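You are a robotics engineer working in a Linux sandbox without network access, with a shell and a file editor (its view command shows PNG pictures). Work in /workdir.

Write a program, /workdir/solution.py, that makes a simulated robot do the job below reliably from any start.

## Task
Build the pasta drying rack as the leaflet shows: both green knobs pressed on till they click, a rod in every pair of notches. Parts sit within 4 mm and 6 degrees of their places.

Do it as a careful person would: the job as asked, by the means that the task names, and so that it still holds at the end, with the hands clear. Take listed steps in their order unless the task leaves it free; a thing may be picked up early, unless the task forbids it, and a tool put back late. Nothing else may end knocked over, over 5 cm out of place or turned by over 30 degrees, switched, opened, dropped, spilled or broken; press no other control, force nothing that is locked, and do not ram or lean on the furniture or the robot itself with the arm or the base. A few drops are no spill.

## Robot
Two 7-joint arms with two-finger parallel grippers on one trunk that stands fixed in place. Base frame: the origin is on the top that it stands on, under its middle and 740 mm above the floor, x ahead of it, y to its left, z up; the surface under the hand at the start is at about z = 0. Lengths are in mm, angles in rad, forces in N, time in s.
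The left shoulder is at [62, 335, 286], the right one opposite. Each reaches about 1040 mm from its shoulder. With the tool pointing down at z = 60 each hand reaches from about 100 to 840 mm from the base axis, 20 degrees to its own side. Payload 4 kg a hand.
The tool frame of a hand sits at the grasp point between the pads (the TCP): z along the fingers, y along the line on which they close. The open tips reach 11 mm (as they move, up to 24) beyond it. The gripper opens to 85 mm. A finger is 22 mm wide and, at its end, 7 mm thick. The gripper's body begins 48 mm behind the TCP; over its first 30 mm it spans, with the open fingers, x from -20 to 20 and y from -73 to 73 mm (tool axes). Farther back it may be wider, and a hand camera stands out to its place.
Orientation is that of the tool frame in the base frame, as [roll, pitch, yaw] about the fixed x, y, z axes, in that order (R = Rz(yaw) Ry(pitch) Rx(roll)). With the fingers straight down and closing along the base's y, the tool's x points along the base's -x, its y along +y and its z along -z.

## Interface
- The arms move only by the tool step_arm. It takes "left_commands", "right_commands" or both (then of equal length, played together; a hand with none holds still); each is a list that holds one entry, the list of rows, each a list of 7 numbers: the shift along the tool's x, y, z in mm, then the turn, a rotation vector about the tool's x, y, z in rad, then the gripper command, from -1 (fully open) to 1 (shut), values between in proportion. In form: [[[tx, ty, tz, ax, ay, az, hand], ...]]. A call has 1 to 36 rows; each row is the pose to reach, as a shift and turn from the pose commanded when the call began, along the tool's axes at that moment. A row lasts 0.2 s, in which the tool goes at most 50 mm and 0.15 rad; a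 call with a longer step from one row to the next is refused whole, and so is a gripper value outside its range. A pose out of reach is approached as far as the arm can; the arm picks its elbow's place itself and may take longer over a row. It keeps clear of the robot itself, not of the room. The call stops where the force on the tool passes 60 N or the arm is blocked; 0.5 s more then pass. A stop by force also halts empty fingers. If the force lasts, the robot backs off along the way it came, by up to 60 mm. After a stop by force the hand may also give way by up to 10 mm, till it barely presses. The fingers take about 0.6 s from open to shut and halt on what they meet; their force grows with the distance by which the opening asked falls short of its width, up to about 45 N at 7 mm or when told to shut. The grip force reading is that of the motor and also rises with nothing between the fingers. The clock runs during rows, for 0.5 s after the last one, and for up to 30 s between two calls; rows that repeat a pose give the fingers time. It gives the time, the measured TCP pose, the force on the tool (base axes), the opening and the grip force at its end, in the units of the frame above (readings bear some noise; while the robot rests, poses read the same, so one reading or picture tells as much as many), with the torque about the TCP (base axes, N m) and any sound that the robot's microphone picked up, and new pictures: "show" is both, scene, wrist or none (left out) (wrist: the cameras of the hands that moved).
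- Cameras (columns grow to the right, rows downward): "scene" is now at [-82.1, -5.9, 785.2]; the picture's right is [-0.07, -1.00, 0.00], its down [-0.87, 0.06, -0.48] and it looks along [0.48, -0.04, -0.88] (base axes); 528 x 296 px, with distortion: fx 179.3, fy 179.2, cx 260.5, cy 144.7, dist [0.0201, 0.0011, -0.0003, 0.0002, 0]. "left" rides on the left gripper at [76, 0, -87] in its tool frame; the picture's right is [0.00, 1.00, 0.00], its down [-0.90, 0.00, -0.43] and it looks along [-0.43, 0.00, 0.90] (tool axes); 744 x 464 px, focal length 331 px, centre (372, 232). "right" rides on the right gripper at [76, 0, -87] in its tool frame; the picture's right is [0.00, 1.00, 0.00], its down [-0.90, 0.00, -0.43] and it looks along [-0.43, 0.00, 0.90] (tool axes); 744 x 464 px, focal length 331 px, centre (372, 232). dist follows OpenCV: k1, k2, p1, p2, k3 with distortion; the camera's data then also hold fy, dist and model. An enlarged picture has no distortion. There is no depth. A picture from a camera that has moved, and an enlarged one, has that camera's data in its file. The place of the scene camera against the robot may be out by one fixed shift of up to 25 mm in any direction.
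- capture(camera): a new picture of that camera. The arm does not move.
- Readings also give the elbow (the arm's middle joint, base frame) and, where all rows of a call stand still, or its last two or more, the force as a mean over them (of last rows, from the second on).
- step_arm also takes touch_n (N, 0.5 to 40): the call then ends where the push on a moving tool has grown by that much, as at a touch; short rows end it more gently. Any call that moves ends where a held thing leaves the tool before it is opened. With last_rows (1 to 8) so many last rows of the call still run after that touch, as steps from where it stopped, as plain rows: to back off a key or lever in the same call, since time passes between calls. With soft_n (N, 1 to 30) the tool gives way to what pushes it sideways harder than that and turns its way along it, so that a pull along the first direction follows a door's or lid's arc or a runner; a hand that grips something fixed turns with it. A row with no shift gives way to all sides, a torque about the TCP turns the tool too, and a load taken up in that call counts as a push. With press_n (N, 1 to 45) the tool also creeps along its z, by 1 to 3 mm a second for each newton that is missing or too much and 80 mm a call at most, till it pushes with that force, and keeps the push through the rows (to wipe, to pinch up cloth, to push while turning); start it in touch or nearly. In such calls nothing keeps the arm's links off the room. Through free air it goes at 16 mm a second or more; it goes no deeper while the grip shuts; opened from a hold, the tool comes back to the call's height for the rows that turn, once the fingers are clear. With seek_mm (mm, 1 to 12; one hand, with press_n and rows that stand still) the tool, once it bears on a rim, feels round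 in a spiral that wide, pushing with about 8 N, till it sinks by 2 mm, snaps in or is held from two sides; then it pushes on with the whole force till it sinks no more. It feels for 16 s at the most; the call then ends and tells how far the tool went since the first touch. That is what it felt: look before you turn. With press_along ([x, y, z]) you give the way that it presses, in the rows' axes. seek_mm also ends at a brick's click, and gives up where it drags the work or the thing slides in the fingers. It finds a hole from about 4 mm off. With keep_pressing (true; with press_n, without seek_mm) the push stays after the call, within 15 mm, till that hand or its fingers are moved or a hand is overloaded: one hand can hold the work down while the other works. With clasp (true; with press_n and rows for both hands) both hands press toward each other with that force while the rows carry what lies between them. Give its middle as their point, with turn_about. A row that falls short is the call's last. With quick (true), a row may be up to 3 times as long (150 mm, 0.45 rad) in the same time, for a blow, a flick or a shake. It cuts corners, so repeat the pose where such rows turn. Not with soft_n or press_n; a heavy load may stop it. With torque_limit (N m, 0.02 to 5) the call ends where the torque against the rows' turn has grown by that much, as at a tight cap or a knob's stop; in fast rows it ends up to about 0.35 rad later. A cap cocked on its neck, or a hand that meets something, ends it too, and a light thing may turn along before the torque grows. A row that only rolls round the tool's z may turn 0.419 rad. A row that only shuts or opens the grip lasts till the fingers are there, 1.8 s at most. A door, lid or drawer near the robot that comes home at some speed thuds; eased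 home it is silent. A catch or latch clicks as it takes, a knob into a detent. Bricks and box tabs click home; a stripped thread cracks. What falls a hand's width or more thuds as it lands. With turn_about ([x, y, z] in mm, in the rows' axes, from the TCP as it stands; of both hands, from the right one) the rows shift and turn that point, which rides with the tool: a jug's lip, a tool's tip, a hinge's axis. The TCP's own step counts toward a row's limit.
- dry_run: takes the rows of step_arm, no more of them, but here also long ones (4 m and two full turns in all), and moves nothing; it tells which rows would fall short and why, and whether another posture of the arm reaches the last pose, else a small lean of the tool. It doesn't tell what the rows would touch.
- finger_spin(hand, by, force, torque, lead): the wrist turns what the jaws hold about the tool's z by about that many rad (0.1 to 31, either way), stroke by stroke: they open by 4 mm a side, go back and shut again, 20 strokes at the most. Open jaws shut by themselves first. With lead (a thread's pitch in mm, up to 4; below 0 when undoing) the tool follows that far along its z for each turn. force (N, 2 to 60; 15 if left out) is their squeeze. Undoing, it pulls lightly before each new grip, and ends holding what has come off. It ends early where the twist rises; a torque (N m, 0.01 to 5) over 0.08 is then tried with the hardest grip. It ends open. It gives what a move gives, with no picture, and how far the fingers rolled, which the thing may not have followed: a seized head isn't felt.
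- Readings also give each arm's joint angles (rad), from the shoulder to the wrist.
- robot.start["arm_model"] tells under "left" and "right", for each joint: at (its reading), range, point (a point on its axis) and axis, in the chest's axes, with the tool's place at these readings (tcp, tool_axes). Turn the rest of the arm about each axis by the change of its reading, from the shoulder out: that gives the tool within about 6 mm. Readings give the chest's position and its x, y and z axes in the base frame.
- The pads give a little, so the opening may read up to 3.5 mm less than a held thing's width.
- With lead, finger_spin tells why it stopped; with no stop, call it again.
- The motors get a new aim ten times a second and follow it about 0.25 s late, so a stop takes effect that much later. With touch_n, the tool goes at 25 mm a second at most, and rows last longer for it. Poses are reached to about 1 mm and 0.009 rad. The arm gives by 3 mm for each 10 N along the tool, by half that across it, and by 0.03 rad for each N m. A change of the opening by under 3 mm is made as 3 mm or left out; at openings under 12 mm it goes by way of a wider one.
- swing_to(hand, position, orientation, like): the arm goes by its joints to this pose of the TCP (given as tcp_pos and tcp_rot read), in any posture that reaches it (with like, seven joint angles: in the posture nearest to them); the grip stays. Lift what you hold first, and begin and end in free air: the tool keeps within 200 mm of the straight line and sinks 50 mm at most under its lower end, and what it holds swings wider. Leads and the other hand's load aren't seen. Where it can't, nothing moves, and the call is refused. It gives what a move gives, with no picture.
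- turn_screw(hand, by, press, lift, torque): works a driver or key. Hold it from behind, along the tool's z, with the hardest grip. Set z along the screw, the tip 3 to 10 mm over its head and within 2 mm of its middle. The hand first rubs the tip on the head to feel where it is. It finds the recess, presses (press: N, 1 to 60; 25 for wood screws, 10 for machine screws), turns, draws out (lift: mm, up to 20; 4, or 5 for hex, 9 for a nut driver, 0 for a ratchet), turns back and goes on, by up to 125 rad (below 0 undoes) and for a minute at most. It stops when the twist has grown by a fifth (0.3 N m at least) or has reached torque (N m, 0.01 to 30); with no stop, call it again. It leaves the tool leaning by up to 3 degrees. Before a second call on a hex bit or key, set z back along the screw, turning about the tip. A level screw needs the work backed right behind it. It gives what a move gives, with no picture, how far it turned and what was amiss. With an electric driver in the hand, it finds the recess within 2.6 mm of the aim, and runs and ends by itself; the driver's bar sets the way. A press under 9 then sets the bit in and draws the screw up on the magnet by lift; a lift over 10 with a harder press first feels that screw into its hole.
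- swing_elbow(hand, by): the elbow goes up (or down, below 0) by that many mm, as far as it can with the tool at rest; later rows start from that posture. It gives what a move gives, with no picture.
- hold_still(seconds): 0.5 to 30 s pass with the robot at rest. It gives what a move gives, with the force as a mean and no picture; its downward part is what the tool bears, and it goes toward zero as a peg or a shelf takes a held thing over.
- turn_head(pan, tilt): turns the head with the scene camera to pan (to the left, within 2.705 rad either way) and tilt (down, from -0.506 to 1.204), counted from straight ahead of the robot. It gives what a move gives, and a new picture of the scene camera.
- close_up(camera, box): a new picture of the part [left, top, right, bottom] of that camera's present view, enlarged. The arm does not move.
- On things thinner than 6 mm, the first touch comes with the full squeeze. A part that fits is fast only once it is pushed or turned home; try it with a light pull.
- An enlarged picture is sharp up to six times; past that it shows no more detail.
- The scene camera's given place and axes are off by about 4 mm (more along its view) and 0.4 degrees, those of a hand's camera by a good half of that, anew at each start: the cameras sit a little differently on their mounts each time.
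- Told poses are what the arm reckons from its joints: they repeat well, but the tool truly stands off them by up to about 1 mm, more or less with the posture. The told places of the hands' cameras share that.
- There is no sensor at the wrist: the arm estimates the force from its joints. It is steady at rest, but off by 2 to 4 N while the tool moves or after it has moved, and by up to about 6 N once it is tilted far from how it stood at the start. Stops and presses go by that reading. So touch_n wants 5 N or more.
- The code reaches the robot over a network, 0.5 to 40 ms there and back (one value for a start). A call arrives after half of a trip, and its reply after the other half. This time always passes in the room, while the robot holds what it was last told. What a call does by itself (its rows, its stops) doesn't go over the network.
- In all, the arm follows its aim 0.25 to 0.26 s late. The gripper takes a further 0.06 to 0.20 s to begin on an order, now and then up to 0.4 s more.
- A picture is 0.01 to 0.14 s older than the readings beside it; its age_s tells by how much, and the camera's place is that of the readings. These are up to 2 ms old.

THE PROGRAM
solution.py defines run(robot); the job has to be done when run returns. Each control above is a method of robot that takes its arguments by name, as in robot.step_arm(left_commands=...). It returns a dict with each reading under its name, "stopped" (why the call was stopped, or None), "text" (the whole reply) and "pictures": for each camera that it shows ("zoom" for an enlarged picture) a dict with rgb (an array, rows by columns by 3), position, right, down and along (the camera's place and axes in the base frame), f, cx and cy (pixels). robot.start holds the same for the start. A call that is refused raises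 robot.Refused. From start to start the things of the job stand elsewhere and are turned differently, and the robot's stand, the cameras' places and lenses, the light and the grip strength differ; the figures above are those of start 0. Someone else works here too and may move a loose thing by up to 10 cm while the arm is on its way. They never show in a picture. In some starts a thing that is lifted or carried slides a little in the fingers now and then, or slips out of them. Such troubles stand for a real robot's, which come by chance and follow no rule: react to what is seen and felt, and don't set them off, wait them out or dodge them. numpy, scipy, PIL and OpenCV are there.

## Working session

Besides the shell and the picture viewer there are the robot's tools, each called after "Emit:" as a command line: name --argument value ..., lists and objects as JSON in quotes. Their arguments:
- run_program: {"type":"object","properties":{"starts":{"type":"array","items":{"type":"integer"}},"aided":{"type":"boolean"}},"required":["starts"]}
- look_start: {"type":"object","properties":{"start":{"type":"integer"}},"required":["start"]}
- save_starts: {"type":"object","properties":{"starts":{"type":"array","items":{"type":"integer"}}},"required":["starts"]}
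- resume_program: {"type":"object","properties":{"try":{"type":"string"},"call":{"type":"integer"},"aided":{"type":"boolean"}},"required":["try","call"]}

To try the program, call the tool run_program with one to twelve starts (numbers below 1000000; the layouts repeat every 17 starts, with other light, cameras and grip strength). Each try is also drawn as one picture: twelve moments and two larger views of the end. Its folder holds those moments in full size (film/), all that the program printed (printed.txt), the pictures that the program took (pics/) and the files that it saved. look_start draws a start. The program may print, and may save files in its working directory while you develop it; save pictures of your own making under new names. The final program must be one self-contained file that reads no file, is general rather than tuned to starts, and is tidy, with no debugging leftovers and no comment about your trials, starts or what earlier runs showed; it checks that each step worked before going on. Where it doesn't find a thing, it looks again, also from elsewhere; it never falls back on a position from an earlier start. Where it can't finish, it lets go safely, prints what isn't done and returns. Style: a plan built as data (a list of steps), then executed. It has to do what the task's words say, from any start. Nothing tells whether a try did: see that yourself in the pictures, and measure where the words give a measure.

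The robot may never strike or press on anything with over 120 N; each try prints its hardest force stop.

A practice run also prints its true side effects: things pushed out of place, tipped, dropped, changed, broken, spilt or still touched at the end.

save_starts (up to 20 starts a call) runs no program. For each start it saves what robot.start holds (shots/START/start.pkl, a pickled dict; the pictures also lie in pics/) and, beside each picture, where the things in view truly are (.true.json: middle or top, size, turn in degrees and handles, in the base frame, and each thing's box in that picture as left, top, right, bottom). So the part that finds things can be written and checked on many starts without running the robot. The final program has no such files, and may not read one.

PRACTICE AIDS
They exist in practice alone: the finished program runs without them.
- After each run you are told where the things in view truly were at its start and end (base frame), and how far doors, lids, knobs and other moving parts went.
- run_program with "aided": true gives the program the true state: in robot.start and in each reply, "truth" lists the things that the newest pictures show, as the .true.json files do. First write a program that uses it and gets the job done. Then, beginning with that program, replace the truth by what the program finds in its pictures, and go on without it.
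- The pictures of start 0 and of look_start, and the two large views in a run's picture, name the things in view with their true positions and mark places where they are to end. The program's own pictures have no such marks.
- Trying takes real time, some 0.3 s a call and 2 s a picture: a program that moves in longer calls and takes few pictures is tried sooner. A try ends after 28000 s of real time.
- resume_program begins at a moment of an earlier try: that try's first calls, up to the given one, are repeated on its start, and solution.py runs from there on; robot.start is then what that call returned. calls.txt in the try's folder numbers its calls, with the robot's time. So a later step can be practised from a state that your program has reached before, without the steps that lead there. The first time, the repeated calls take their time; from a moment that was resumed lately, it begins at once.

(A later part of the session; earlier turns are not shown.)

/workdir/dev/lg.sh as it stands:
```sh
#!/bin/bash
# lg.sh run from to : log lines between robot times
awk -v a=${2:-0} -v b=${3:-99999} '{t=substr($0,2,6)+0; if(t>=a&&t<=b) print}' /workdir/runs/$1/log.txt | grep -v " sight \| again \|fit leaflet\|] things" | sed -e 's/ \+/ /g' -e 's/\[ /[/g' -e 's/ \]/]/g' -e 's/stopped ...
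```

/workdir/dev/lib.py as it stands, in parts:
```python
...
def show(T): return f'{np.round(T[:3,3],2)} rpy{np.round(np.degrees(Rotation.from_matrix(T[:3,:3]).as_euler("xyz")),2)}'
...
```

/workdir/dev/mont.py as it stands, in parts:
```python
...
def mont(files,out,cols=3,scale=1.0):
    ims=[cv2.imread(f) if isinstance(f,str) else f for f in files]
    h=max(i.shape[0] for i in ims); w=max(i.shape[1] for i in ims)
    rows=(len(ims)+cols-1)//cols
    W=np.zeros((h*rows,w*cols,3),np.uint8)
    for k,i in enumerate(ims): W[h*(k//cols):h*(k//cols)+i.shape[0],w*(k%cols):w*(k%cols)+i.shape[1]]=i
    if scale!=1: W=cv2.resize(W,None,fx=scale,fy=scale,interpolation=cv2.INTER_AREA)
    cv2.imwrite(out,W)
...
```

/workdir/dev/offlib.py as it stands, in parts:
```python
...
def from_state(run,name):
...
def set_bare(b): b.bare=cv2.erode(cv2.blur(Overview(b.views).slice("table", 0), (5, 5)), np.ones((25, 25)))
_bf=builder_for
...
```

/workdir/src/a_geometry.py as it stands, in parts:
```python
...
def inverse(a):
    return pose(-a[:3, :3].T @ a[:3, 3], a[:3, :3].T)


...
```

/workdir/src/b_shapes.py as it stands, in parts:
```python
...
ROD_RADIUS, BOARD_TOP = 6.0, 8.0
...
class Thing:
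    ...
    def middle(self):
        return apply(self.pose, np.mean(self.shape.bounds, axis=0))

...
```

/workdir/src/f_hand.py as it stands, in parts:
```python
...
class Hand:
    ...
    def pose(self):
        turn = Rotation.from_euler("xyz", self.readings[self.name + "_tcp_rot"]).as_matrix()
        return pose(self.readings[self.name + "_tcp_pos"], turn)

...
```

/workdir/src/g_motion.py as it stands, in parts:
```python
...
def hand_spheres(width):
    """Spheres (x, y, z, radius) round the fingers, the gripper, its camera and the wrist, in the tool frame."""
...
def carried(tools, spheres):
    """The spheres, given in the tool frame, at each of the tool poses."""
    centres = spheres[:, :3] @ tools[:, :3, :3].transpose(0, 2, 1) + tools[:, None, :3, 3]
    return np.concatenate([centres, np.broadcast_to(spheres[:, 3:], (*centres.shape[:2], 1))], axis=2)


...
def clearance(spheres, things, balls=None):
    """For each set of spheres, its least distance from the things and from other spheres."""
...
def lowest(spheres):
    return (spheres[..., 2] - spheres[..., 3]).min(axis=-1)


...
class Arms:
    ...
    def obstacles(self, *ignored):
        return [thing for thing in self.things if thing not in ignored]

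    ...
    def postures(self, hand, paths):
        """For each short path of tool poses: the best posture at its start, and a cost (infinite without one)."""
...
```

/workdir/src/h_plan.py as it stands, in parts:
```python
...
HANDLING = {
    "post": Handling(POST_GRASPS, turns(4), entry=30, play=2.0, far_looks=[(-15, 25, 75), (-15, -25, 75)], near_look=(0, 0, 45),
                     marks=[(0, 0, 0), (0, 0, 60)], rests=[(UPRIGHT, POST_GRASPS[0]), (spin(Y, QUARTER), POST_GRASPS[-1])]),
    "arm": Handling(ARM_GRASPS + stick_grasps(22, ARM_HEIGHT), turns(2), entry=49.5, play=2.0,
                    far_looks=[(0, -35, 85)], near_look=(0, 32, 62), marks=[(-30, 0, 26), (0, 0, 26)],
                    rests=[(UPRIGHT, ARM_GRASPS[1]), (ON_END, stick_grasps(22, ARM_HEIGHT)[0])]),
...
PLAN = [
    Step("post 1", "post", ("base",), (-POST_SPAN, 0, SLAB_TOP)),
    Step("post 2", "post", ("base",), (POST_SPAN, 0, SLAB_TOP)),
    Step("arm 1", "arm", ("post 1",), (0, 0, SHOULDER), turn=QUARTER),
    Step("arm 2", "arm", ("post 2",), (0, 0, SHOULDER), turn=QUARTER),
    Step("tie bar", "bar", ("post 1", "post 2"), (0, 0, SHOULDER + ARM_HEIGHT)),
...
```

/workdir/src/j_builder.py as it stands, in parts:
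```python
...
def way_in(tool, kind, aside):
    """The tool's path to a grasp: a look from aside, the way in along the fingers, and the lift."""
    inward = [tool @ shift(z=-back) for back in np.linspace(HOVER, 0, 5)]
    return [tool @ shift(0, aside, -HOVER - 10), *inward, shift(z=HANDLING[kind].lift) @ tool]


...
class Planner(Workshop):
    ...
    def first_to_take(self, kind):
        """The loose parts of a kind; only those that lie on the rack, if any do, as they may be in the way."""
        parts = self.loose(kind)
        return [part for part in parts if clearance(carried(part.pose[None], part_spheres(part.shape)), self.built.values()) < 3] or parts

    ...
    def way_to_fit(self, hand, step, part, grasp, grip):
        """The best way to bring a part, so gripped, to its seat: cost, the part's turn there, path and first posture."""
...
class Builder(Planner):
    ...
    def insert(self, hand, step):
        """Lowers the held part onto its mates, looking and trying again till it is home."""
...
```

Emit:
run_program --starts '[51,52,53,54,55,56,57,58]'

```text
start 51: the program ran to its end; ended at 1392 s after 704 calls; force stops 0; side effects: none; picture: runs/021_start51/film.png
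truly, at the start (base frame, mm): marble rack base middle [307.0, -72.0, 26.0], turned -85.0 degrees; rack post middle [436.0, 384.0, 133.0], turned -85.0 degrees; notched arm middle [204.0, 275.0, 21.0], turned -154.0 degrees; rack post middle [443.0, 310.0, 133.0], turned -85.0 degrees; notched arm middle [290.0, 276.0, 21.0], turned 5.0 degrees; tie bar middle [347.0, 281.0, 14.0], turned -85.0 degrees; drying rod middle [235.0, -394.0, 26.0], turned 180.0 degrees; drying rod middle [275.0, -394.0, 26.0], turned 180.0 degrees; drying rod middle [315.0, -394.0, 26.0], turned 180.0 degrees; drying rod middle [355.0, -394.0, 26.0], turned 180.0 degrees; drying rod middle [395.0, -394.0, 26.0], turned 180.0 degrees; drying rod middle [435.0, -394.0, 26.0], turned 180.0 degrees; green knob middle [467.0, 38.0, 13.0], turned 34.0 degrees; green knob middle [498.0, 186.0, 21.0], turned 74.0 degrees; fresh pasta sheet middle [605.0, -440.0, 28.0], its own corners [[539.0, -344.0, 26.0], [540.0, -535.0, 27.0], [669.0, -531.0, 27.0], [669.0, -347.0, 27.0]], 100% lying open; pasta board middle [605.0, -440.0, 14.0], turned -90.0 degrees
truly, at the end (base frame, mm): marble rack base middle [307.0, -72.0, 26.0], turned -85.0 degrees; rack post middle [315.0, -176.0, 147.0], turned -175.0 degrees; notched arm middle [179.0, 42.0, 16.0], turned -108.0 degrees; rack post middle [297.0, 33.0, 147.0], turned -85.0 degrees; notched arm middle [315.0, -176.0, 235.0], turned -85.0 degrees; tie bar middle [347.0, 281.0, 14.0], turned -85.0 degrees; drying rod middle [235.0, -394.0, 26.0], turned 180.0 degrees; drying rod middle [275.0, -394.0, 26.0], turned 180.0 degrees; drying rod middle [315.0, -394.0, 26.0], turned 180.0 degrees; drying rod middle [355.0, -394.0, 26.0], turned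 180.0 degrees; drying rod middle [395.0, -394.0, 26.0], turned 180.0 degrees; drying rod middle [435.0, -394.0, 26.0], turned 180.0 degrees; green knob middle [467.0, 38.0, 13.0], turned 34.0 degrees; green knob middle [498.0, 186.0, 21.0], turned 74.0 degrees
Setback: a move fell short.
Setback: the part has slipped out.
Setback: no arm can be taken.
Setback: no arm can be taken.
Setback: no arm can be taken.
Setback: no arm can be taken.
Setback: no arm can be taken.
Setback: no arm can be taken.
Setback: no arm can be taken.
Setback: no arm can be taken.
Not done: arm 2, tie bar, knob 1, knob 2, rod 1, rod 2, rod 3, rod 4, rod 5, rod 6.

start 52: the program ran to its end; ended at 1102 s after 755 calls; force stops 0; side effects: none; picture: runs/021_start52/film.png
truly, at the start (base frame, mm): marble rack base middle [345.0, -185.0, 26.0], turned -141.0 degrees; rack post middle [467.0, 224.0, 133.0], turned -89.0 degrees; notched arm middle [248.0, 127.0, 21.0], turned 1.0 degrees; rack post middle [468.0, 149.0, 133.0], turned -89.0 degrees; notched arm middle [313.0, 128.0, 21.0], turned 1.0 degrees; tie bar middle [370.0, 129.0, 14.0], turned -89.0 degrees; drying rod middle [183.0, -491.0, 26.0], turned 163.0 degrees; drying rod middle [221.0, -503.0, 26.0], turned 163.0 degrees; drying rod middle [259.0, -515.0, 26.0], turned 163.0 degrees; drying rod middle [298.0, -526.0, 26.0], turned 163.0 degrees; drying rod middle [336.0, -538.0, 26.0], turned 163.0 degrees; drying rod middle [374.0, -550.0, 26.0], turned 163.0 degrees; green knob middle [122.0, 36.0, 13.0], turned 58.0 degrees; green knob middle [410.0, 13.0, 21.0], turned 5.0 degrees; drying rack leaflet middle [630.0, -180.0, 133.0], turned -90.0 degrees; rod board middle [301.0, -528.0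, 13.0], turned -107.0 degrees
truly, at the end (base frame, mm): marble rack base middle [345.0, -185.0, 26.0], turned -141.0 degrees; rack post middle [426.0, -118.0, 147.0], turned -141.0 degrees; notched arm middle [427.0, -118.0, 235.0], turned -142.0 degrees; rack post middle [264.0, -251.0, 147.0], turned -141.0 degrees; notched arm middle [264.0, -251.0, 235.0], turned -141.0 degrees; tie bar middle [345.0, -184.0, 254.0], turned 39.0 degrees; drying rod middle [277.0, -98.0, 244.0], turned -51.0 degrees; drying rod middle [414.0, -270.0, 244.0], turned 129.0 degrees; drying rod middle [392.0, -242.0, 244.0], turned -51.0 degrees; drying rod middle [299.0, -125.0, 244.0], turned 129.0 degrees; drying rod middle [371.0, -215.0, 244.0], turned -51.0 degrees; drying rod middle [321.0, -153.0, 244.0], turned -51.0 degrees; green knob middle [264.0, -251.0, 274.0], turned 24.0 degrees; green knob middle [426.0, -118.0, 274.0], turned 177.0 degrees
Setback: a move fell short.
Setback: the part has slipped out.
Setback: the part has slipped out.
The rack is built.

start 53: the program ran to its end; ended at 1306 s after 894 calls; force stops 0; side effects: none; picture: runs/021_start53/film.png
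truly, at the start (base frame, mm): marble rack base middle [323.0, 21.0, 26.0], turned -83.0 degrees; rack post middle [448.0, 432.0, 133.0], turned -90.0 degrees; notched arm middle [228.0, 338.0, 21.0], turned 0.0 degrees; rack post middle [448.0, 357.0, 133.0], turned -90.0 degrees; notched arm middle [293.0, 338.0, 21.0], turned 0.0 degrees; tie bar middle [389.0, 373.0, 14.0], turned -98.0 degrees; drying rod middle [169.0, -297.0, 26.0], turned 175.0 degrees; drying rod middle [208.0, -301.0, 26.0], turned 175.0 degrees; drying rod middle [248.0, -305.0, 26.0], turned 175.0 degrees; drying rod middle [288.0, -308.0, 26.0], turned 175.0 degrees; drying rod middle [328.0, -312.0, 26.0], turned 175.0 degrees; drying rod middle [368.0, -315.0, 26.0], turned 175.0 degrees; green knob middle [442.0, -87.0, 13.0], turned -157.0 degrees; green knob middle [489.0, 284.0, 21.0], turned 164.0 degrees; fresh pasta sheet middle [605.0, -340.0, 28.0], its own corners [[539.0, -245.0, 26.0], [539.0, -435.0, 27.0], [669.0, -432.0, 27.0], [669.0, -248.0, 27.0]], 100% lying open; pasta board middle [605.0, -340.0, 14.0], turned -90.0 degrees
truly, at the end (base frame, mm): marble rack base middle [323.0, 21.0, 26.0], turned -83.0 degrees; rack post middle [310.0, 125.0, 147.0], turned -173.0 degrees; notched arm middle [310.0, 125.0, 235.0], turned -83.0 degrees; rack post middle [337.0, -84.0, 147.0], turned -83.0 degrees; notched arm middle [337.0, -83.0, 235.0], turned -83.0 degrees; tie bar middle [324.0, 21.0, 254.0], turned -83.0 degrees; drying rod middle [215.0, 7.0, 244.0], turned -173.0 degrees; drying rod middle [433.0, 34.0, 244.0], turned -173.0 degrees; drying rod middle [249.0, 11.0, 244.0], turned 7.0 degrees; drying rod middle [284.0, 15.0, 244.0], turned -173.0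 degrees; drying rod middle [398.0, 30.0, 244.0], turned -173.0 degrees; drying rod middle [364.0, 23.0, 244.0], turned -173.0 degrees; green knob middle [310.0, 125.0, 274.0], turned -129.0 degrees; green knob middle [337.0, -84.0, 274.0], turned 134.0 degrees
Setback: the part has slipped out.
Setback: the part has slipped out.
Setback: the part has slipped out.
Setback: the rod isn't where it was.
The rack is built.

start 54: the program ran to its end; ended at 1383 s after 908 calls; force stops 0; side effects: none; picture: runs/021_start54/film.png
truly, at the start (base frame, mm): marble rack base middle [347.0, 40.0, 26.0], turned -158.0 degrees; rack post middle [465.0, 486.0, 133.0], turned -90.0 degrees; notched arm middle [204.0, 473.0, 20.0], turned -30.0 degrees; rack post middle [465.0, 411.0, 133.0], turned -90.0 degrees; notched arm middle [310.0, 392.0, 21.0], turned 0.0 degrees; tie bar middle [367.0, 391.0, 14.0], turned -90.0 degrees; drying rod middle [182.0, -306.0, 26.0], turned -165.0 degrees; drying rod middle [220.0, -295.0, 26.0], turned -165.0 degrees; drying rod middle [259.0, -285.0, 26.0], turned -165.0 degrees; drying rod middle [298.0, -275.0, 26.0], turned -165.0 degrees; drying rod middle [336.0, -265.0, 26.0], turned -165.0 degrees; drying rod middle [375.0, -255.0, 26.0], turned -165.0 degrees; green knob middle [331.0, 214.0, 13.0], turned 172.0 degrees; green knob middle [257.0, 211.0, 13.0], turned 85.0 degrees; drying rack leaflet middle [630.0, 70.0, 133.0], turned -90.0 degrees; post board middle [360.0, 391.0, 13.0], turned -90.0 degrees
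truly, at the end (base frame, mm): marble rack base middle [347.0, 40.0, 26.0], turned -158.0 degrees; rack post middle [444.0, 80.0, 147.0], turned -158.0 degrees; notched arm middle [444.0, 80.0, 235.0], turned 22.0 degrees; rack post middle [250.0, 0.0, 147.0], turned 112.0 degrees; notched arm middle [250.0, 1.0, 235.0], turned 22.0 degrees; tie bar middle [347.0, 40.0, 254.0], turned -158.0 degrees; drying rod middle [304.0, 141.0, 244.0], turned 112.0 degrees; drying rod middle [388.0, -62.0, 244.0], turned -68.0 degrees; drying rod middle [362.0, 4.0, 244.0], turned 112.0 degrees; drying rod middle [331.0, 77.0, 244.0], turned -68.0 degrees; drying rod middle [375.0, -30.0, 244.0], turned -68.0 degrees; drying rod middle [318.0, 109.0, 244.0], turned -68.0 degrees; green knob middle [444.0, 80.0, 274.0], turned 116.0 degrees; green knob middle [250.0, 0.0, 274.0], turned 127.0 degrees
Setback: a move was stopped.
Setback: the part has slipped out.
solution.py:1929: UserWarning: Gimbal lock detected. Setting third angle to zero since it is not possible to uniquely determine all angles.
  DEBUG('setdown', hand, place)
Setback: the bar wasn't caught.
Setback: the part has slipped out.
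The rack is built.

start 55: the program ran to its end; ended at 2013 s after 1215 calls; force stops 0; side effects: none; picture: runs/021_start55/film.png
truly, at the start (base frame, mm): marble rack base middle [345.0, -35.0, 26.0], turned -101.0 degrees; rack post middle [465.0, 369.0, 133.0], turned -94.0 degrees; notched arm middle [199.0, 294.0, 20.0], turned 149.0 degrees; rack post middle [460.0, 294.0, 133.0], turned -94.0 degrees; notched arm middle [304.0, 284.0, 21.0], turned -4.0 degrees; tie bar middle [380.0, 326.0, 14.0], turned 77.0 degrees; drying rod middle [195.0, -342.0, 26.0], turned 167.0 degrees; drying rod middle [234.0, -351.0, 26.0], turned 167.0 degrees; drying rod middle [273.0, -361.0, 26.0], turned 167.0 degrees; drying rod middle [312.0, -370.0, 26.0], turned 167.0 degrees; drying rod middle [351.0, -379.0, 26.0], turned 167.0 degrees; drying rod middle [390.0, -388.0, 26.0], turned 167.0 degrees; green knob middle [384.0, 152.0, 21.0], turned 63.0 degrees; green knob middle [485.0, -141.0, 13.0], turned 0.0 degrees; drying rack leaflet middle [626.0, -25.0, 133.0], turned -90.0 degrees; fresh pasta sheet middle [605.0, -390.0, 28.0], its own corners [[539.0, -294.0, 26.0], [539.0, -485.0, 27.0], [669.0, -481.0, 27.0], [669.0, -297.0, 27.0]], 100% lying open
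truly, at the end (base frame, mm): marble rack base middle [345.0, -35.0, 26.0], turned -101.0 degrees; rack post middle [364.0, 68.0, 147.0], turned -101.0 degrees; notched arm middle [365.0, 68.0, 235.0], turned 79.0 degrees; rack post middle [325.0, -138.0, 147.0], turned -101.0 degrees; notched arm middle [325.0, -138.0, 235.0], turned 78.0 degrees; tie bar middle [345.0, -35.0, 254.0], turned 79.0 degrees; drying rod middle [306.0, -28.0, 244.0], turned 169.0 degrees; drying rod middle [419.0, -49.0, 244.0], turned -11.0 degrees; drying rod middle [272.0, -20.0, 244.0], turned -11.0 degrees; drying rod middle [453.0, -58.0, 244.0], turned 169.0 degrees; drying rod middle [237.0, -13.0, 244.0], turned 169.0 degrees; drying rod middle [384.0, -43.0, 244.0], turned -11.0 degrees; green knob middle [326.0, -138.0, 274.0], turned 27.0 degrees; green knob middle [364.0, 67.0, 274.0], turned -20.0 degrees
Setback: a move fell short.
Setback: the part has slipped out.
Setback: the part has slipped out.
Setback: the rod isn't where it was.
Setback: the rod isn't where it was.
Setback: the rod isn't where it was.
Setback: the rod isn't where it was.
Setback: the part has slipped out.
The rack is built.

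start 56: the program ran to its end; ended at 1402 s after 763 calls; force stops 0; side effects: none; picture: runs/021_start56/film.png
truly, at the start (base frame, mm): marble rack base middle [313.0, 39.0, 26.0], turned -146.0 degrees; rack post middle [463.0, 423.0, 133.0], turned -92.0 degrees; notched arm middle [240.0, 333.0, 21.0], turned -2.0 degrees; rack post middle [461.0, 348.0, 133.0], turned -92.0 degrees; notched arm middle [305.0, 332.0, 21.0], turned -2.0 degrees; tie bar middle [400.0, 348.0, 14.0], turned 98.0 degrees; drying rod middle [184.0, -343.0, 26.0], turned -163.0 degrees; drying rod middle [223.0, -331.0, 26.0], turned -163.0 degrees; drying rod middle [261.0, -319.0, 26.0], turned -163.0 degrees; drying rod middle [299.0, -308.0, 26.0], turned -163.0 degrees; drying rod middle [337.0, -296.0, 26.0], turned -163.0 degrees; drying rod middle [376.0, -284.0, 26.0], turned -163.0 degrees; green knob middle [485.0, 223.0, 21.0], turned 39.0 degrees; green knob middle [492.0, 114.0, 13.0], turned 168.0 degrees; post board middle [355.0, 330.0, 13.0], turned -92.0 degrees; drying rack leaflet middle [630.0, 20.0, 133.0], turned -90.0 degrees
truly, at the end (base frame, mm): marble rack base middle [313.0, 39.0, 26.0], turned -146.0 degrees; rack post middle [401.0, 97.0, 147.0], turned -56.0 degrees; notched arm middle [401.0, 97.0, 235.0], turned 34.0 degrees; rack post middle [226.0, -20.0, 147.0], turned -146.0 degrees; notched arm middle [226.0, -20.0, 235.0], turned 34.0 degrees; tie bar middle [313.0, 39.0, 254.0], turned 34.0 degrees; drying rod middle [184.0, -343.0, 26.0], turned -163.0 degrees; drying rod middle [223.0, -331.0, 26.0], turned -163.0 degrees; drying rod middle [261.0, -319.0, 26.0], turned -163.0 degrees; drying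 rod middle [299.0, -308.0, 26.0], turned -163.0 degrees; drying rod middle [337.0, -296.0, 26.0], turned -163.0 degrees; drying rod middle [376.0, -284.0, 26.0], turned -163.0 degrees; green knob middle [518.0, 82.0, 13.0], turned -164.0 degrees; green knob middle [525.0, 103.0, 13.0], turned 154.0 degrees
Setback: the part has slipped out.
Setback: a move fell short.
Setback: the part has slipped out.
Setback: no knob can be taken.
Setback: no knob can be taken.
Setback: no knob can be taken.
Setback: no knob can be taken.
Setback: no knob can be taken.
Setback: no knob can be taken.
Setback: no knob can be taken.
Not done: knob 1, knob 2, rod 1, rod 2, rod 3, rod 4, rod 5, rod 6.

start 57: the program ran to its end; ended at 2368 s after 1412 calls; force stops 0; side effects: none; picture: runs/021_start57/film.png
truly, at the start (base frame, mm): marble rack base middle [326.0, 45.0, 26.0], turned 171.0 degrees; rack post middle [466.0, 445.0, 133.0], turned -88.0 degrees; notched arm middle [249.0, 343.0, 21.0], turned 2.0 degrees; rack post middle [468.0, 370.0, 133.0], turned -88.0 degrees; notched arm middle [314.0, 345.0, 21.0], turned 2.0 degrees; tie bar middle [371.0, 347.0, 14.0], turned -88.0 degrees; drying rod middle [210.0, -283.0, 26.0], turned 172.0 degrees; drying rod middle [250.0, -289.0, 26.0], turned 172.0 degrees; drying rod middle [289.0, -294.0, 26.0], turned 172.0 degrees; drying rod middle [329.0, -300.0, 26.0], turned 172.0 degrees; drying rod middle [369.0, -305.0, 26.0], turned 172.0 degrees; drying rod middle [408.0, -311.0, 26.0], turned 172.0 degrees; green knob middle [56.0, 87.0, 13.0], turned -38.0 degrees; green knob middle [409.0, 487.0, 21.0], turned 111.0 degrees; rod board middle [333.0, -300.0, 13.0], turned -98.0 degrees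; drying rack leaflet middle [630.0, 20.0, 133.0], turned -90.0 degrees
truly, at the end (base frame, mm): marble rack base middle [326.0, 45.0, 26.0], turned 171.0 degrees; rack post middle [223.0, 62.0, 147.0], turned 171.0 degrees; notched arm middle [430.0, 29.0, 235.0], turned -9.0 degrees; rack post middle [430.0, 29.0, 147.0], turned -99.0 degrees; notched arm middle [223.0, 62.0, 235.0], turned -10.0 degrees; tie bar middle [326.0, 45.0, 254.0], turned 171.0 degrees; drying rod middle [337.0, 120.0, 249.0], turned 92.0 degrees; drying rod middle [163.0, 147.0, 124.0], turned 3.0 degrees; drying rod middle [319.0, 6.0, 244.0], turned -99.0 degrees; drying rod middle [331.0, 85.0, 244.0], turned 81.0 degrees; drying rod middle [313.0, -28.0, 244.0], turned 81.0 degrees; drying rod middle [344.0, 154.0, 244.0], turned -99.0 degrees; green knob middle [223.0, 62.0, 274.0], turned 150.0 degrees; green knob middle [430.0, 29.0, 274.0], turned 4.0 degrees; rod board middle [345.0, -199.0, 13.0], turned -107.0 degrees; drying rack leaflet middle [630.0, 20.0, 133.0], turned -90.0 degrees
Setback: the part has slipped out.
Setback: the post isn't where it was.
Setback: the part has slipped out.
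Setback: the part has slipped out.
Setback: the rod isn't where it was.
Setback: no rod is seen.
Setback: the part has slipped out.
Setback: the rod isn't where it was.
Setback: the rod isn't where it was.
Setback: the rod isn't where it was.
Setback: a move fell short.
Setback: the rod isn't where it was.
cut off

start 58: the program ran to its end; ended at 1435 s after 882 calls; force stops 0; side effects: none; picture: runs/021_start58/film.png
truly, at the start (base frame, mm): marble rack base middle [306.0, 28.0, 26.0], turned 178.0 degrees; rack post middle [425.0, 442.0, 133.0], turned -88.0 degrees; notched arm middle [208.0, 340.0, 21.0], turned 2.0 degrees; rack post middle [428.0, 367.0, 133.0], turned -88.0 degrees; notched arm middle [310.0, 377.0, 21.0], turned 1.0 degrees; tie bar middle [366.0, 339.0, 14.0], turned 95.0 degrees; drying rod middle [197.0, -292.0, 26.0], turned 161.0 degrees; drying rod middle [235.0, -305.0, 26.0], turned 161.0 degrees; drying rod middle [273.0, -318.0, 26.0], turned 161.0 degrees; drying rod middle [310.0, -331.0, 26.0], turned 161.0 degrees; drying rod middle [348.0, -344.0, 26.0], turned 161.0 degrees; drying rod middle [386.0, -357.0, 26.0], turned 161.0 degrees; green knob middle [425.0, 157.0, 13.0], turned 136.0 degrees; green knob middle [525.0, 295.0, 13.0], turned 41.0 degrees; drying rack leaflet middle [630.0, 20.0, 133.0], turned -90.0 degrees; fresh pasta sheet middle [605.0, -340.0, 28.0], its own corners [[539.0, -244.0, 26.0], [539.0, -435.0, 27.0], [669.0, -431.0, 27.0], [669.0, -247.0, 27.0]], 100% lying open
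truly, at the end (base frame, mm): marble rack base middle [306.0, 28.0, 26.0], turned 178.0 degrees; rack post middle [201.0, 31.0, 147.0], turned 179.0 degrees; notched arm middle [411.0, 25.0, 235.0], turned -2.0 degrees; rack post middle [411.0, 25.0, 147.0], turned -92.0 degrees; notched arm middle [201.0, 31.0, 235.0], turned -2.0 degrees; tie bar middle [306.0, 28.0, 254.0], turned -2.0 degrees; drying rod middle [307.0, 68.0, 244.0], turned 88.0 degrees; drying rod middle [242.0, -93.0, 6.0], turned 111.0 degrees; drying rod middle [310.0, 103.0, 244.0], turned 89.0 degrees; drying rod middle [312.0, -332.0, 26.0], turned 161.0 degrees; drying rod middle [194.0, 65.0, 254.0], turned -66.0 degrees; drying rod middle [305.0, -12.0, 244.0], turned -92.0 degrees; green knob middle [201.0, 31.0, 274.0], turned 52.0 degrees; green knob middle [411.0, 25.0, 274.0], turned -43.0 degrees
Setback: the part has slipped out.
Setback: the part has slipped out.
Setback: no rod can be taken.
Setback: no rod can be taken.
Setback: no rod can be taken.
Setback: no rod can be taken.
Setback: no rod can be taken.
Setback: no rod can be taken.
Setback: no rod can be taken.
Not done: rod 4, rod 5, rod 6.
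```

```bash
cd /workdir && for r in 51 56 57 58; do echo == $r; dev/lg.sh 021_start$r 0 9999 170 | grep "DROP\|TROUBLE\|left the tool" | head -24; done; cat dev/mont.py; ls runs/021_start51/film
```

```text
== 51
[142.2] DROP plan {'tie bar': 3.4040624219673083, 'rod 2': 2.357570964280649, 'arm 1': 2.4808434781928317}
[170.6] reply left [440.9 310.8 263.1] rpy[179.9 -0.4 -84.7] w 11.9 F [0.7 -0.6 -1.6] ['stopped in row 5 (left hand): the held thing left the tool; the commanded pose is 
[170.6] TROUBLE Trouble('a move fell short') ['_carry_out:2106', 'carry_out:1961', 'move:1016']
[375.2] DROPPED arm 1 [230.2 -47.4 374.9] rpy[175.7 0.9 57.]
[376.9] TROUBLE Trouble('the part has slipped out') ['_carry_out:2106', 'carry_out:1965', '_insert2:2110', 'insert:1885', 'sight:1861', 'travel:1263']
[534.1] TROUBLE Trouble('no arm can be taken') ['_carry_out:2106', 'carry_out:1956', 'approach:1788', 'choose:1732']
[616.8] TROUBLE Trouble('no arm can be taken') ['_carry_out:2106', 'carry_out:1956', 'approach:1788', 'choose:1732']
[718.8] TROUBLE Trouble('no arm can be taken') ['_carry_out:2106', 'carry_out:1956', 'approach:1788', 'choose:1732']
[819.7] TROUBLE Trouble('no arm can be taken') ['_carry_out:2106', 'carry_out:1956', 'approach:1788', 'choose:1732']
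[921.2] TROUBLE Trouble('no arm can be taken') ['_carry_out:2106', 'carry_out:1956', 'approach:1788', 'choose:1732']
[1084.7] TROUBLE Trouble('no arm can be taken') ['_carry_out:2106', 'carry_out:1956', 'approach:1788', 'choose:1732']
[1166.2] TROUBLE Trouble('no arm can be taken') ['_carry_out:2106', 'carry_out:1956', 'approach:1788', 'choose:1732']
[1261.4] TROUBLE Trouble('no arm can be taken') ['_carry_out:2106', 'carry_out:1956', 'approach:1788', 'choose:1732']
== 56
[140.3] DROP plan {'post 2': 1.2678017881392458, 'arm 1': 3.4152179631019184, 'knob 1': 1.5473268662978845}
[207.3] DROPPED post 2 [398.9 127.1 299.9] rpy[179.9 -0.1 -146.3]
[209.0] TROUBLE Trouble('the part has slipped out') ['_carry_out:2106', 'carry_out:1965', '_insert2:2110', 'insert:1885', 'sight:1861', 'travel:1263']
[420.2] DROPPED arm 1 [257.7 -66.2 303.2] rpy[179.7 0.4 123.6]
[421.9] TROUBLE Trouble('a move fell short') ['_carry_out:2106', 'carry_out:1965', '_insert2:2110', 'insert:1890', 'align:1874', 'move:1016']
[647.7] DROPPED knob 1 [450.8 62.1 340.8] rpy[179.6 -3.2 75.2]
[649.2] TROUBLE Trouble('the part has slipped out') ['_carry_out:2106', 'carry_out:1965', '_insert2:2110', 'insert:1885', 'sight:1861', 'travel:1263']
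[725.9] TROUBLE Trouble('no knob can be taken') ['_carry_out:2106', 'carry_out:1956', 'approach:1788', 'choose:1732']
[820.7] TROUBLE Trouble('no knob can be taken') ['_carry_out:2106', 'carry_out:1956', 'approach:1788', 'choose:1732']
[917.1] TROUBLE Trouble('no knob can be taken') ['_carry_out:2106', 'carry_out:1956', 'approach:1788', 'choose:1732']
[1013.0] TROUBLE Trouble('no knob can be taken') ['_carry_out:2106', 'carry_out:1956', 'approach:1788', 'choose:1732']
[1106.5] TROUBLE Trouble('no knob can be taken') ['_carry_out:2106', 'carry_out:1956', 'approach:1788', 'choose:1732']
[1197.5] TROUBLE Trouble('no knob can be taken') ['_carry_out:2106', 'carry_out:1956', 'approach:1788', 'choose:1732']
[1284.8] TROUBLE Trouble('no knob can be taken') ['_carry_out:2106', 'carry_out:1956', 'approach:1788', 'choose:1732']
== 57
[139.2] DROP plan {'tie bar': 0.8188956775196474, 'rod 1': 0.5245930220377577, 'rod 3': 4.163470491116245}
[334.4] DROPPED tie bar [433. 258.6 245.7] rpy[176.2 6.2 -122.1]
[336.1] TROUBLE Trouble('the part has slipped out') ['_carry_out:2106', 'carry_out:1965', '_insert2:2110', 'insert:1885', 'sight:1861', 'travel:1263']
[558.7] TROUBLE Trouble("the post isn't where it was") ['_carry_out:2106', 'carry_out:1965', '_insert2:2110', 'insert:1885', 'sight:1869', 'measure_mates:1851']
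[749.9] DROPPED rod 1 [383.5 -253.2 266.2] rpy[-180. 1.1 -72.4]
[751.4] TROUBLE Trouble('the part has slipped out') ['_carry_out:2106', 'carry_out:1965', '_insert2:2110', 'insert:1885', 'sight:1861', 'travel:1263']
[967.5] DROPPED rod 3 [283. 111.3 312.9] rpy[179.2 0.9 -9.]
[969.0] TROUBLE Trouble('the part has slipped out') ['_carry_out:2106', 'carry_out:1965', '_insert2:2110', 'insert:1885', 'sight:1861', 'travel:1263']
[1080.3] TROUBLE Trouble("the rod isn't where it was") ['_carry_out:2106', 'carry_out:1956', 'approach:1789', 'examine:1780']
[1395.9] TROUBLE Trouble('no rod is seen') ['_carry_out:2106', 'carry_out:1956', 'approach:1786']
[1577.6] reply left [404.8 -131.8 302.2] rpy[179.8 -1.8 171.5] w 0.0 F [0.8 -0.7 -1.] ['stopped in row 5 (left hand): the held thing left the tool; the commanded pose is 
[1577.6] TROUBLE Trouble('the part has slipped out') ['_carry_out:2106', 'carry_out:1965', '_insert2:2110', 'insert:1885', 'sight:1861', 'travel:1263']
[1714.8] TROUBLE Trouble("the rod isn't where it was") ['_carry_out:2106', 'carry_out:1956', 'approach:1789', 'examine:1780']
[1823.4] TROUBLE Trouble("the rod isn't where it was") ['_carry_out:2106', 'carry_out:1956', 'approach:1789', 'examine:1780']
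[1974.5] TROUBLE Trouble("the rod isn't where it was") ['_carry_out:2106', 'carry_out:1956', 'approach:1789', 'examine:1780']
[2177.6] reply right [325. -103.2 98.] rpy[180. 0.2 163.] w 0.0 F [1.3 -2.1 1.9] ['stopped in row 5 (right hand): the held thing left the tool; the commanded pose is now 
[2177.6] TROUBLE Trouble('a move fell short') ['_carry_out:2106', 'carry_out:1961', 'move:1016']
[2367.6] TROUBLE Trouble("the rod isn't where it was") ['_carry_out:2106', 'carry_out:1956', 'approach:1789', 'examine:1780']
== 58
[137.7] DROP plan {'rod 4': 1.192292344500772, 'rod 3': 3.2599068554427157, 'rod 5': 3.350283519454436}
[547.0] DROPPED rod 3 [168.9 107.6 322.7] rpy[-179.9 -0.2 -2.]
[548.5] TROUBLE Trouble('the part has slipped out') ['_carry_out:2106', 'carry_out:1965', '_insert2:2110', 'insert:1885', 'sight:1861', 'travel:1263']
[712.9] DROPPED rod 4 [378.7 -244.3 284.2] rpy[172.7 -3.9 15.2]
[714.6] TROUBLE Trouble('the part has slipped out') ['_carry_out:2106', 'carry_out:1965', '_insert2:2110', 'insert:1885', 'sight:1861', 'travel:1263']
[791.6] TROUBLE Trouble('no rod can be taken') ['_carry_out:2106', 'carry_out:1956', 'approach:1788', 'choose:1732']
[883.2] TROUBLE Trouble('no rod can be taken') ['_carry_out:2106', 'carry_out:1956', 'approach:1788', 'choose:1732']
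[977.7] TROUBLE Trouble('no rod can be taken') ['_carry_out:2106', 'carry_out:1956', 'approach:1788', 'choose:1732']
[1063.5] TROUBLE Trouble('no rod can be taken') ['_carry_out:2106', 'carry_out:1956', 'approach:1788', 'choose:1732']
[1150.0] TROUBLE Trouble('no rod can be taken') ['_carry_out:2106', 'carry_out:1956', 'approach:1788', 'choose:1732']
[1235.7] TROUBLE Trouble('no rod can be taken') ['_carry_out:2106', 'carry_out:1956', 'approach:1788', 'choose:1732']
[1329.2] TROUBLE Trouble('no rod can be taken') ['_carry_out:2106', 'carry_out:1956', 'approach:1788', 'choose:1732']
import cv2,numpy as np,sys
def mont(files,out,cols=3,scale=1.0):
    ims=[cv2.imread(f) if isinstance(f,str) else f for f in files]
    h=max(i.shape[0] for i in ims); w=max(i.shape[1] for i in ims)
    rows=(len(ims)+cols-1)//cols
    W=np.zeros((h*rows,w*cols,3),np.uint8)
    for k,i in enumerate(ims): W[h*(k//cols):h*(k//cols)+i.shape[0],w*(k%cols):w*(k%cols)+i.shape[1]]=i
    if scale!=1: W=cv2.resize(W,None,fx=scale,fy=scale,interpolation=cv2.INTER_AREA)
    cv2.imwrite(out,W)
if __name__=='__main__':
    mont(sys.argv[4:],sys.argv[1],int(sys.argv[2]),float(sys.argv[3]))
00_0s.png
01_36s.png
02_92s.png
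03_141s.png
04_208s.png
05_293s.png
06_415s.png
07_550s.png
08_792s.png
09_1116s.png
10_1254s.png
11_1392s.png
```

```bash
cd /workdir && python3 - <<'EOF'
import cv2,sys
sys.path.insert(0,'dev')
from mont import mont
ims=[cv2.imread(f'runs/021_start{r}/film.png')[600:] for r in (51,56,57,58)]
mont(ims,'pics/ends.png',1)
EOF
```

```text
(no output)
```

View /workdir/pics/ends.png

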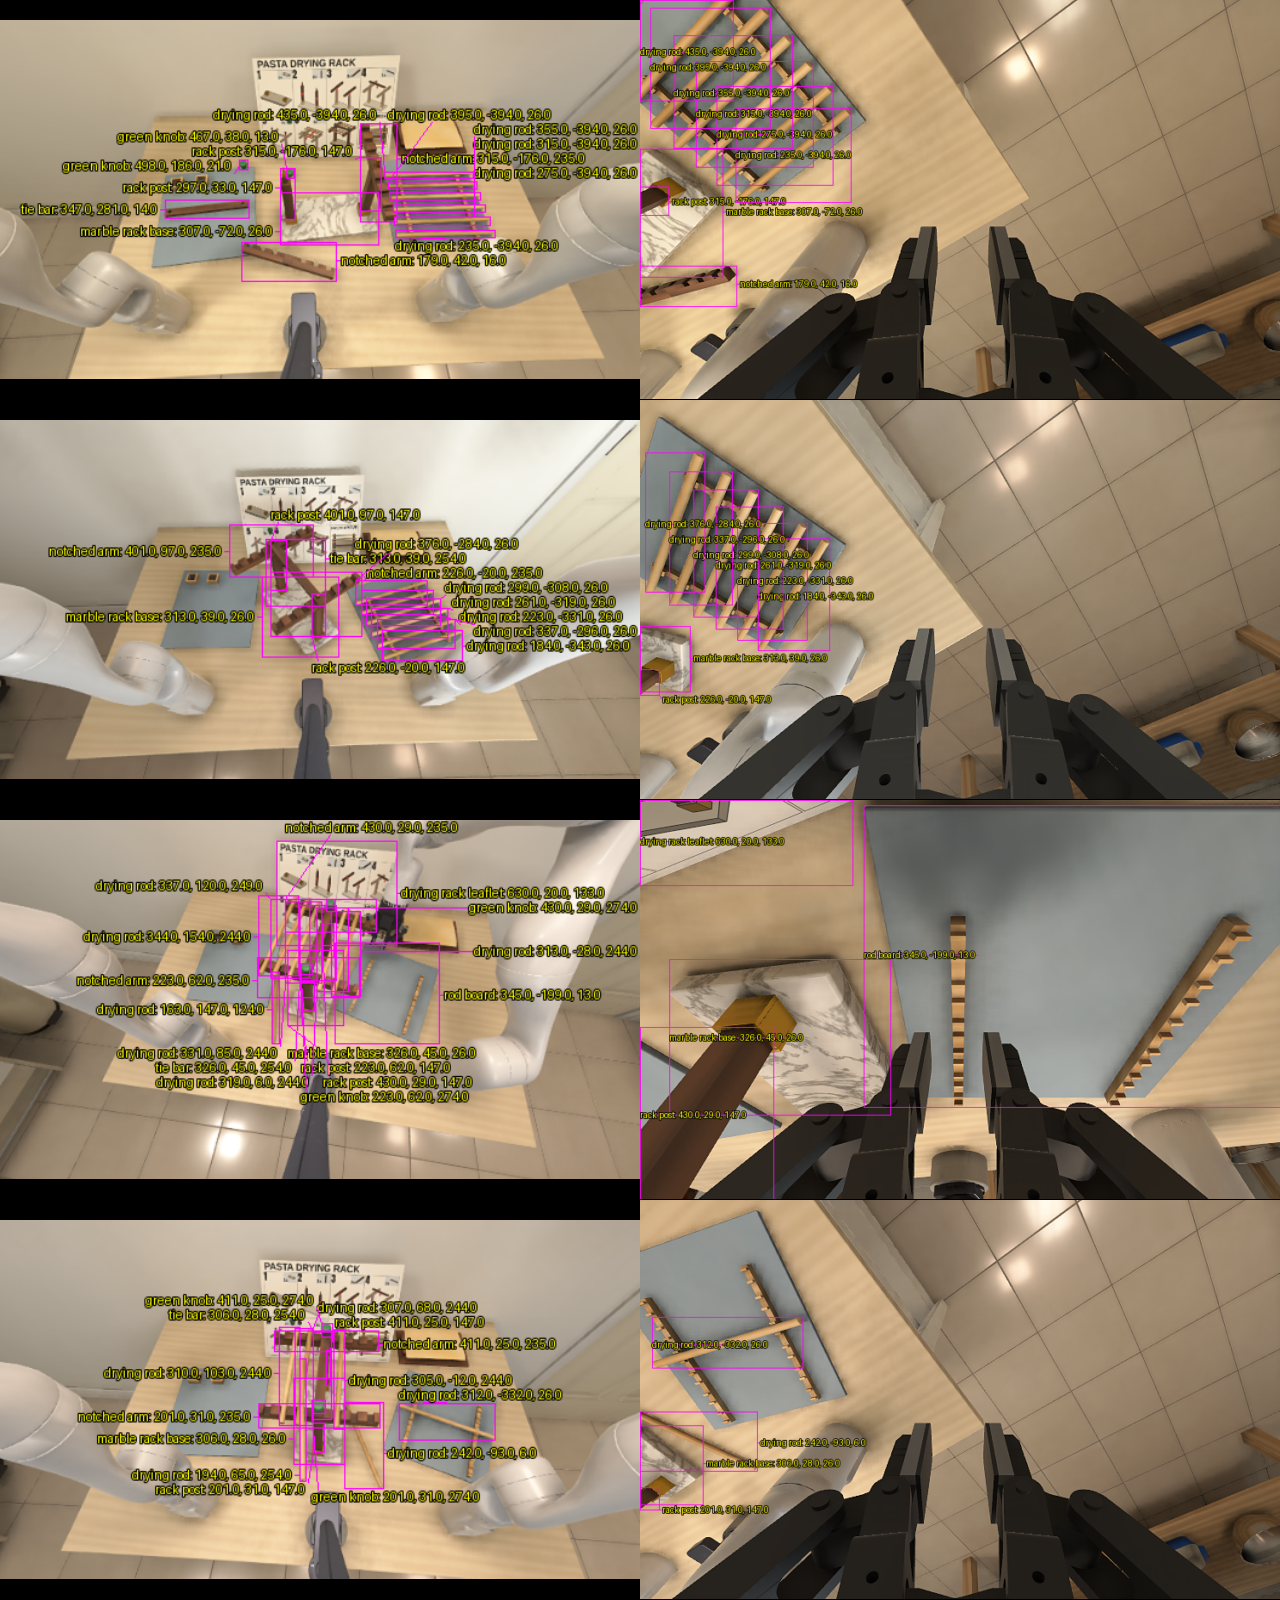

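```bash
cd /workdir && cat >> dev/offlib.py <<'EOF'
def last_state(run,t):
    fs=sorted(glob.glob(f'/workdir/runs/{run}/state_*.pkl')); return [os.path.basename(f) for f in fs if int(f[-8:-4])<=t][-1]
def state(run,t):
    b=from_state(run,last_state(run,t))
    n=int(run.split('start')[1])%17; b.bare=_bf(n).views and None
    o=_bf(n); set_bare(o); b.bare=o.bare
    return b
def explain(b,thing,step=None):
    print('THING',thing.kind,show(thing.pose),'middle',thing.middle.round(1))
    H=HANDLING[thing.kind]
    for gi,g in enumerate(H.grasps):
        tools=[thing.pose@tw@g.tool for tw in H.symmetries]
        paths=np.array([way_in(t,thing.kind,a) for t in tools for a in (-50,50) if t[2,2]<-0.5 and abs(t[2,1])<0.55])
        if not len(paths): continue
        sp=carried(paths.reshape(-1,4,4),hand_spheres(g.opening))
        rooms={t.kind+str(t.middle.round().astype(int)):clearance(sp,[t]).reshape(len(paths),-1) for t in b.obstacles(thing)}
        rooms['stands']=clearance(sp,[],b.stands).reshape(len(paths),-1)
        rooms['floor']=lowest(sp).reshape(len(paths),-1)-min(thing.bottom,BOARD_TOP)-0.3
        room=np.min([r.min(axis=1) for r in rooms.values()],axis=0); k=room.argmax()
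        who=min(rooms,key=lambda n:rooms[n][k].min())
        reach=[float(b.postures(h,paths[room>0.5])[1].min().round(1)) if (room>0.5).any() else None for h in b.hands]
        fitc=[round(b.way_to_fit(h,step,thing,g,inverse(g.tool))[0],1) for h in b.hands] if step and g.final else ''
        print(f'  {gi:2d} {g.point} d{g.depth:.1f} lean {g.lean:.2f} final {g.final} n {len(paths)} room {room[k]:.1f} {who} at {rooms[who][k].argmin()} reach {reach} fit {fitc}')
EOF
cat > /tmp/t.py <<'EOF'
exec(open('/workdir/dev/offlib.py').read())
for run,t,si in (('021_start51',540,3),('021_start56',730,5),('021_start58',795,10)):
    b=state(run,t); step=PLAN[si]; print('=====',run,step.name,list(b.built))
    for th in b.first_to_take(step.kind): explain(b,th,step)
EOF
OMP_NUM_THREADS=1 python3 /tmp/t.py
```

```text
===== 021_start51 arm 2 ['base', 'post 1', 'post 2', 'arm 1']
THING arm [164.28  45.65  15.07] rpy[90.02 -1.75 71.88] middle [176.6  41.6  15.1]
  10 (92, 4.0) d8.0 lean 0.87 final False n 2 room -125.6 stands at 2 reach [None, None] fit 
  12 (92, 4.0) d8.0 lean 0.87 final False n 2 room 8.7 floor at 5 reach [inf, inf] fit 
  14 (0, 0.0) d8.0 lean 0.00 final False n 2 room 7.5 floor at 5 reach [0.0, 0.0] fit 
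  16 (0, 0.0) d8.0 lean 0.00 final False n 2 room 7.5 floor at 5 reach [0.0, 0.7] fit 
  18 (0, 4.0) d8.0 lean -0.40 final False n 2 room 8.3 floor at 5 reach [inf, 0.0] fit 
  20 (0, 4.0) d8.0 lean -0.40 final False n 2 room 7.8 floor at 5 reach [0.0, inf] fit 
  22 (0, 4.0) d8.0 lean 0.40 final False n 2 room 7.8 floor at 5 reach [1.2, inf] fit 
  24 (0, 4.0) d8.0 lean 0.40 final False n 2 room 8.3 floor at 5 reach [inf, 1.5] fit 
  26 (-80, 0.0) d8.0 lean 0.00 final False n 2 room 9.9 floor at 5 reach [1.9, 0.0] fit 
  28 (-80, 0.0) d8.0 lean 0.00 final False n 2 room 5.0 floor at 5 reach [0.0, 0.9] fit 
  30 (-80, 4.0) d8.0 lean -0.40 final False n 2 room 10.7 floor at 5 reach [inf, 0.0] fit 
  32 (-80, 4.0) d8.0 lean -0.40 final False n 2 room 5.4 floor at 5 reach [0.7, inf] fit 
  34 (-80, 4.0) d8.0 lean 0.40 final False n 2 room 10.3 floor at 5 reach [1.2, 0.0] fit 
  36 (-80, 4.0) d8.0 lean 0.40 final False n 2 room 5.8 floor at 5 reach [1.8, 0.9] fit 
  38 (80, 0.0) d8.0 lean 0.00 final False n 2 room 5.0 floor at 5 reach [0.0, 0.5] fit 
  40 (80, 0.0) d8.0 lean 0.00 final False n 2 room 9.9 floor at 5 reach [1.9, 0.7] fit 
  42 (80, 4.0) d8.0 lean -0.40 final False n 2 room 5.8 floor at 5 reach [2.2, 0.0] fit 
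  44 (80, 4.0) d8.0 lean -0.40 final False n 2 room 10.3 floor at 5 reach [0.0, 0.0] fit 
  46 (80, 4.0) d8.0 lean 0.40 final False n 2 room 5.4 floor at 5 reach [inf, inf] fit 
  48 (80, 4.0) d8.0 lean 0.40 final False n 2 room 10.7 floor at 5 reach [inf, 2.1] fit 
===== 021_start56 knob 1 ['base', 'post 1', 'post 2', 'arm 1', 'arm 2', 'tie bar']
THING knob [525.22 103.17  -0.95] rpy[-0.01 -0.01 -0.42] middle [525.2 103.2  12. ]
   0 (0, 20) d13.6 lean 0.00 final True n 48 room -6.3 leaflet[610  20 136] at 5 reach [None, None] fit [1.5, 1.6]
   1 (0, 20) d11.0 lean 0.35 final True n 48 room -5.8 leaflet[610  20 136] at 5 reach [None, None] fit [1.7, 1.8]
   2 (0, 20) d11.0 lean -0.35 final True n 48 room -5.8 leaflet[610  20 136] at 5 reach [None, None] fit [1.6, 1.8]
  12 (-2.6, 18) d7.0 lean -0.61 final False n 48 room -3.9 leaflet[610  20 136] at 5 reach [None, None] fit 
THING knob [518.77  82.31  26.38] rpy[180.    -0.01 -14.05] middle [518.8  82.3  13.4]
   9 (0, 3) d4.5 lean -2.18 final False n 48 room -5.6 arm[401  98 235] at 6 reach [None, None] fit 
===== 021_start58 rod 4 ['base', 'post 1', 'post 2', 'arm 1', 'arm 2', 'tie bar', 'knob 1', 'knob 2', 'rod 1', 'rod 2', 'rod 3']
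THING rod [242.51 -93.64   6.8 ] rpy[-0.    0.12 20.77] middle [242.5 -93.6   6.8]
   0 (-50, 0) d12.0 lean 0.00 final True n 20 room -10.0 floor at 5 reach [None, None] fit [3.1, 3.1]
   1 (-50, 0) d4.5 lean 0.00 final True n 20 room -2.7 floor at 5 reach [None, None] fit [3.1, 3.1]
   2 (-70, 0) d4.5 lean 0.00 final True n 20 room -2.7 floor at 5 reach [None, None] fit [3.0, 3.1]
   3 (-50, 0) d1.8 lean -0.30 final True n 20 room -7.5 arm[201  30 235] at 6 reach [None, None] fit [3.0, 3.0]
   4 (-50, 0) d1.8 lean 0.30 final True n 20 room -3.2 floor at 5 reach [None, None] fit [4.2, 4.0]
   5 (0, 0) d4.5 lean 0.00 final False n 20 room -2.8 floor at 5 reach [None, None] fit 
   6 (-105, 0) d4.5 lean 0.00 final False n 20 room -1.4 arm[201  30 235] at 1 reach [None, None] fit 
   7 (50, 0) d4.5 lean 0.00 final False n 20 room -2.7 floor at 5 reach [None, None] fit 
   8 (105, 0) d4.5 lean 0.00 final False n 20 room -2.6 floor at 5 reach [None, None] fit 
```

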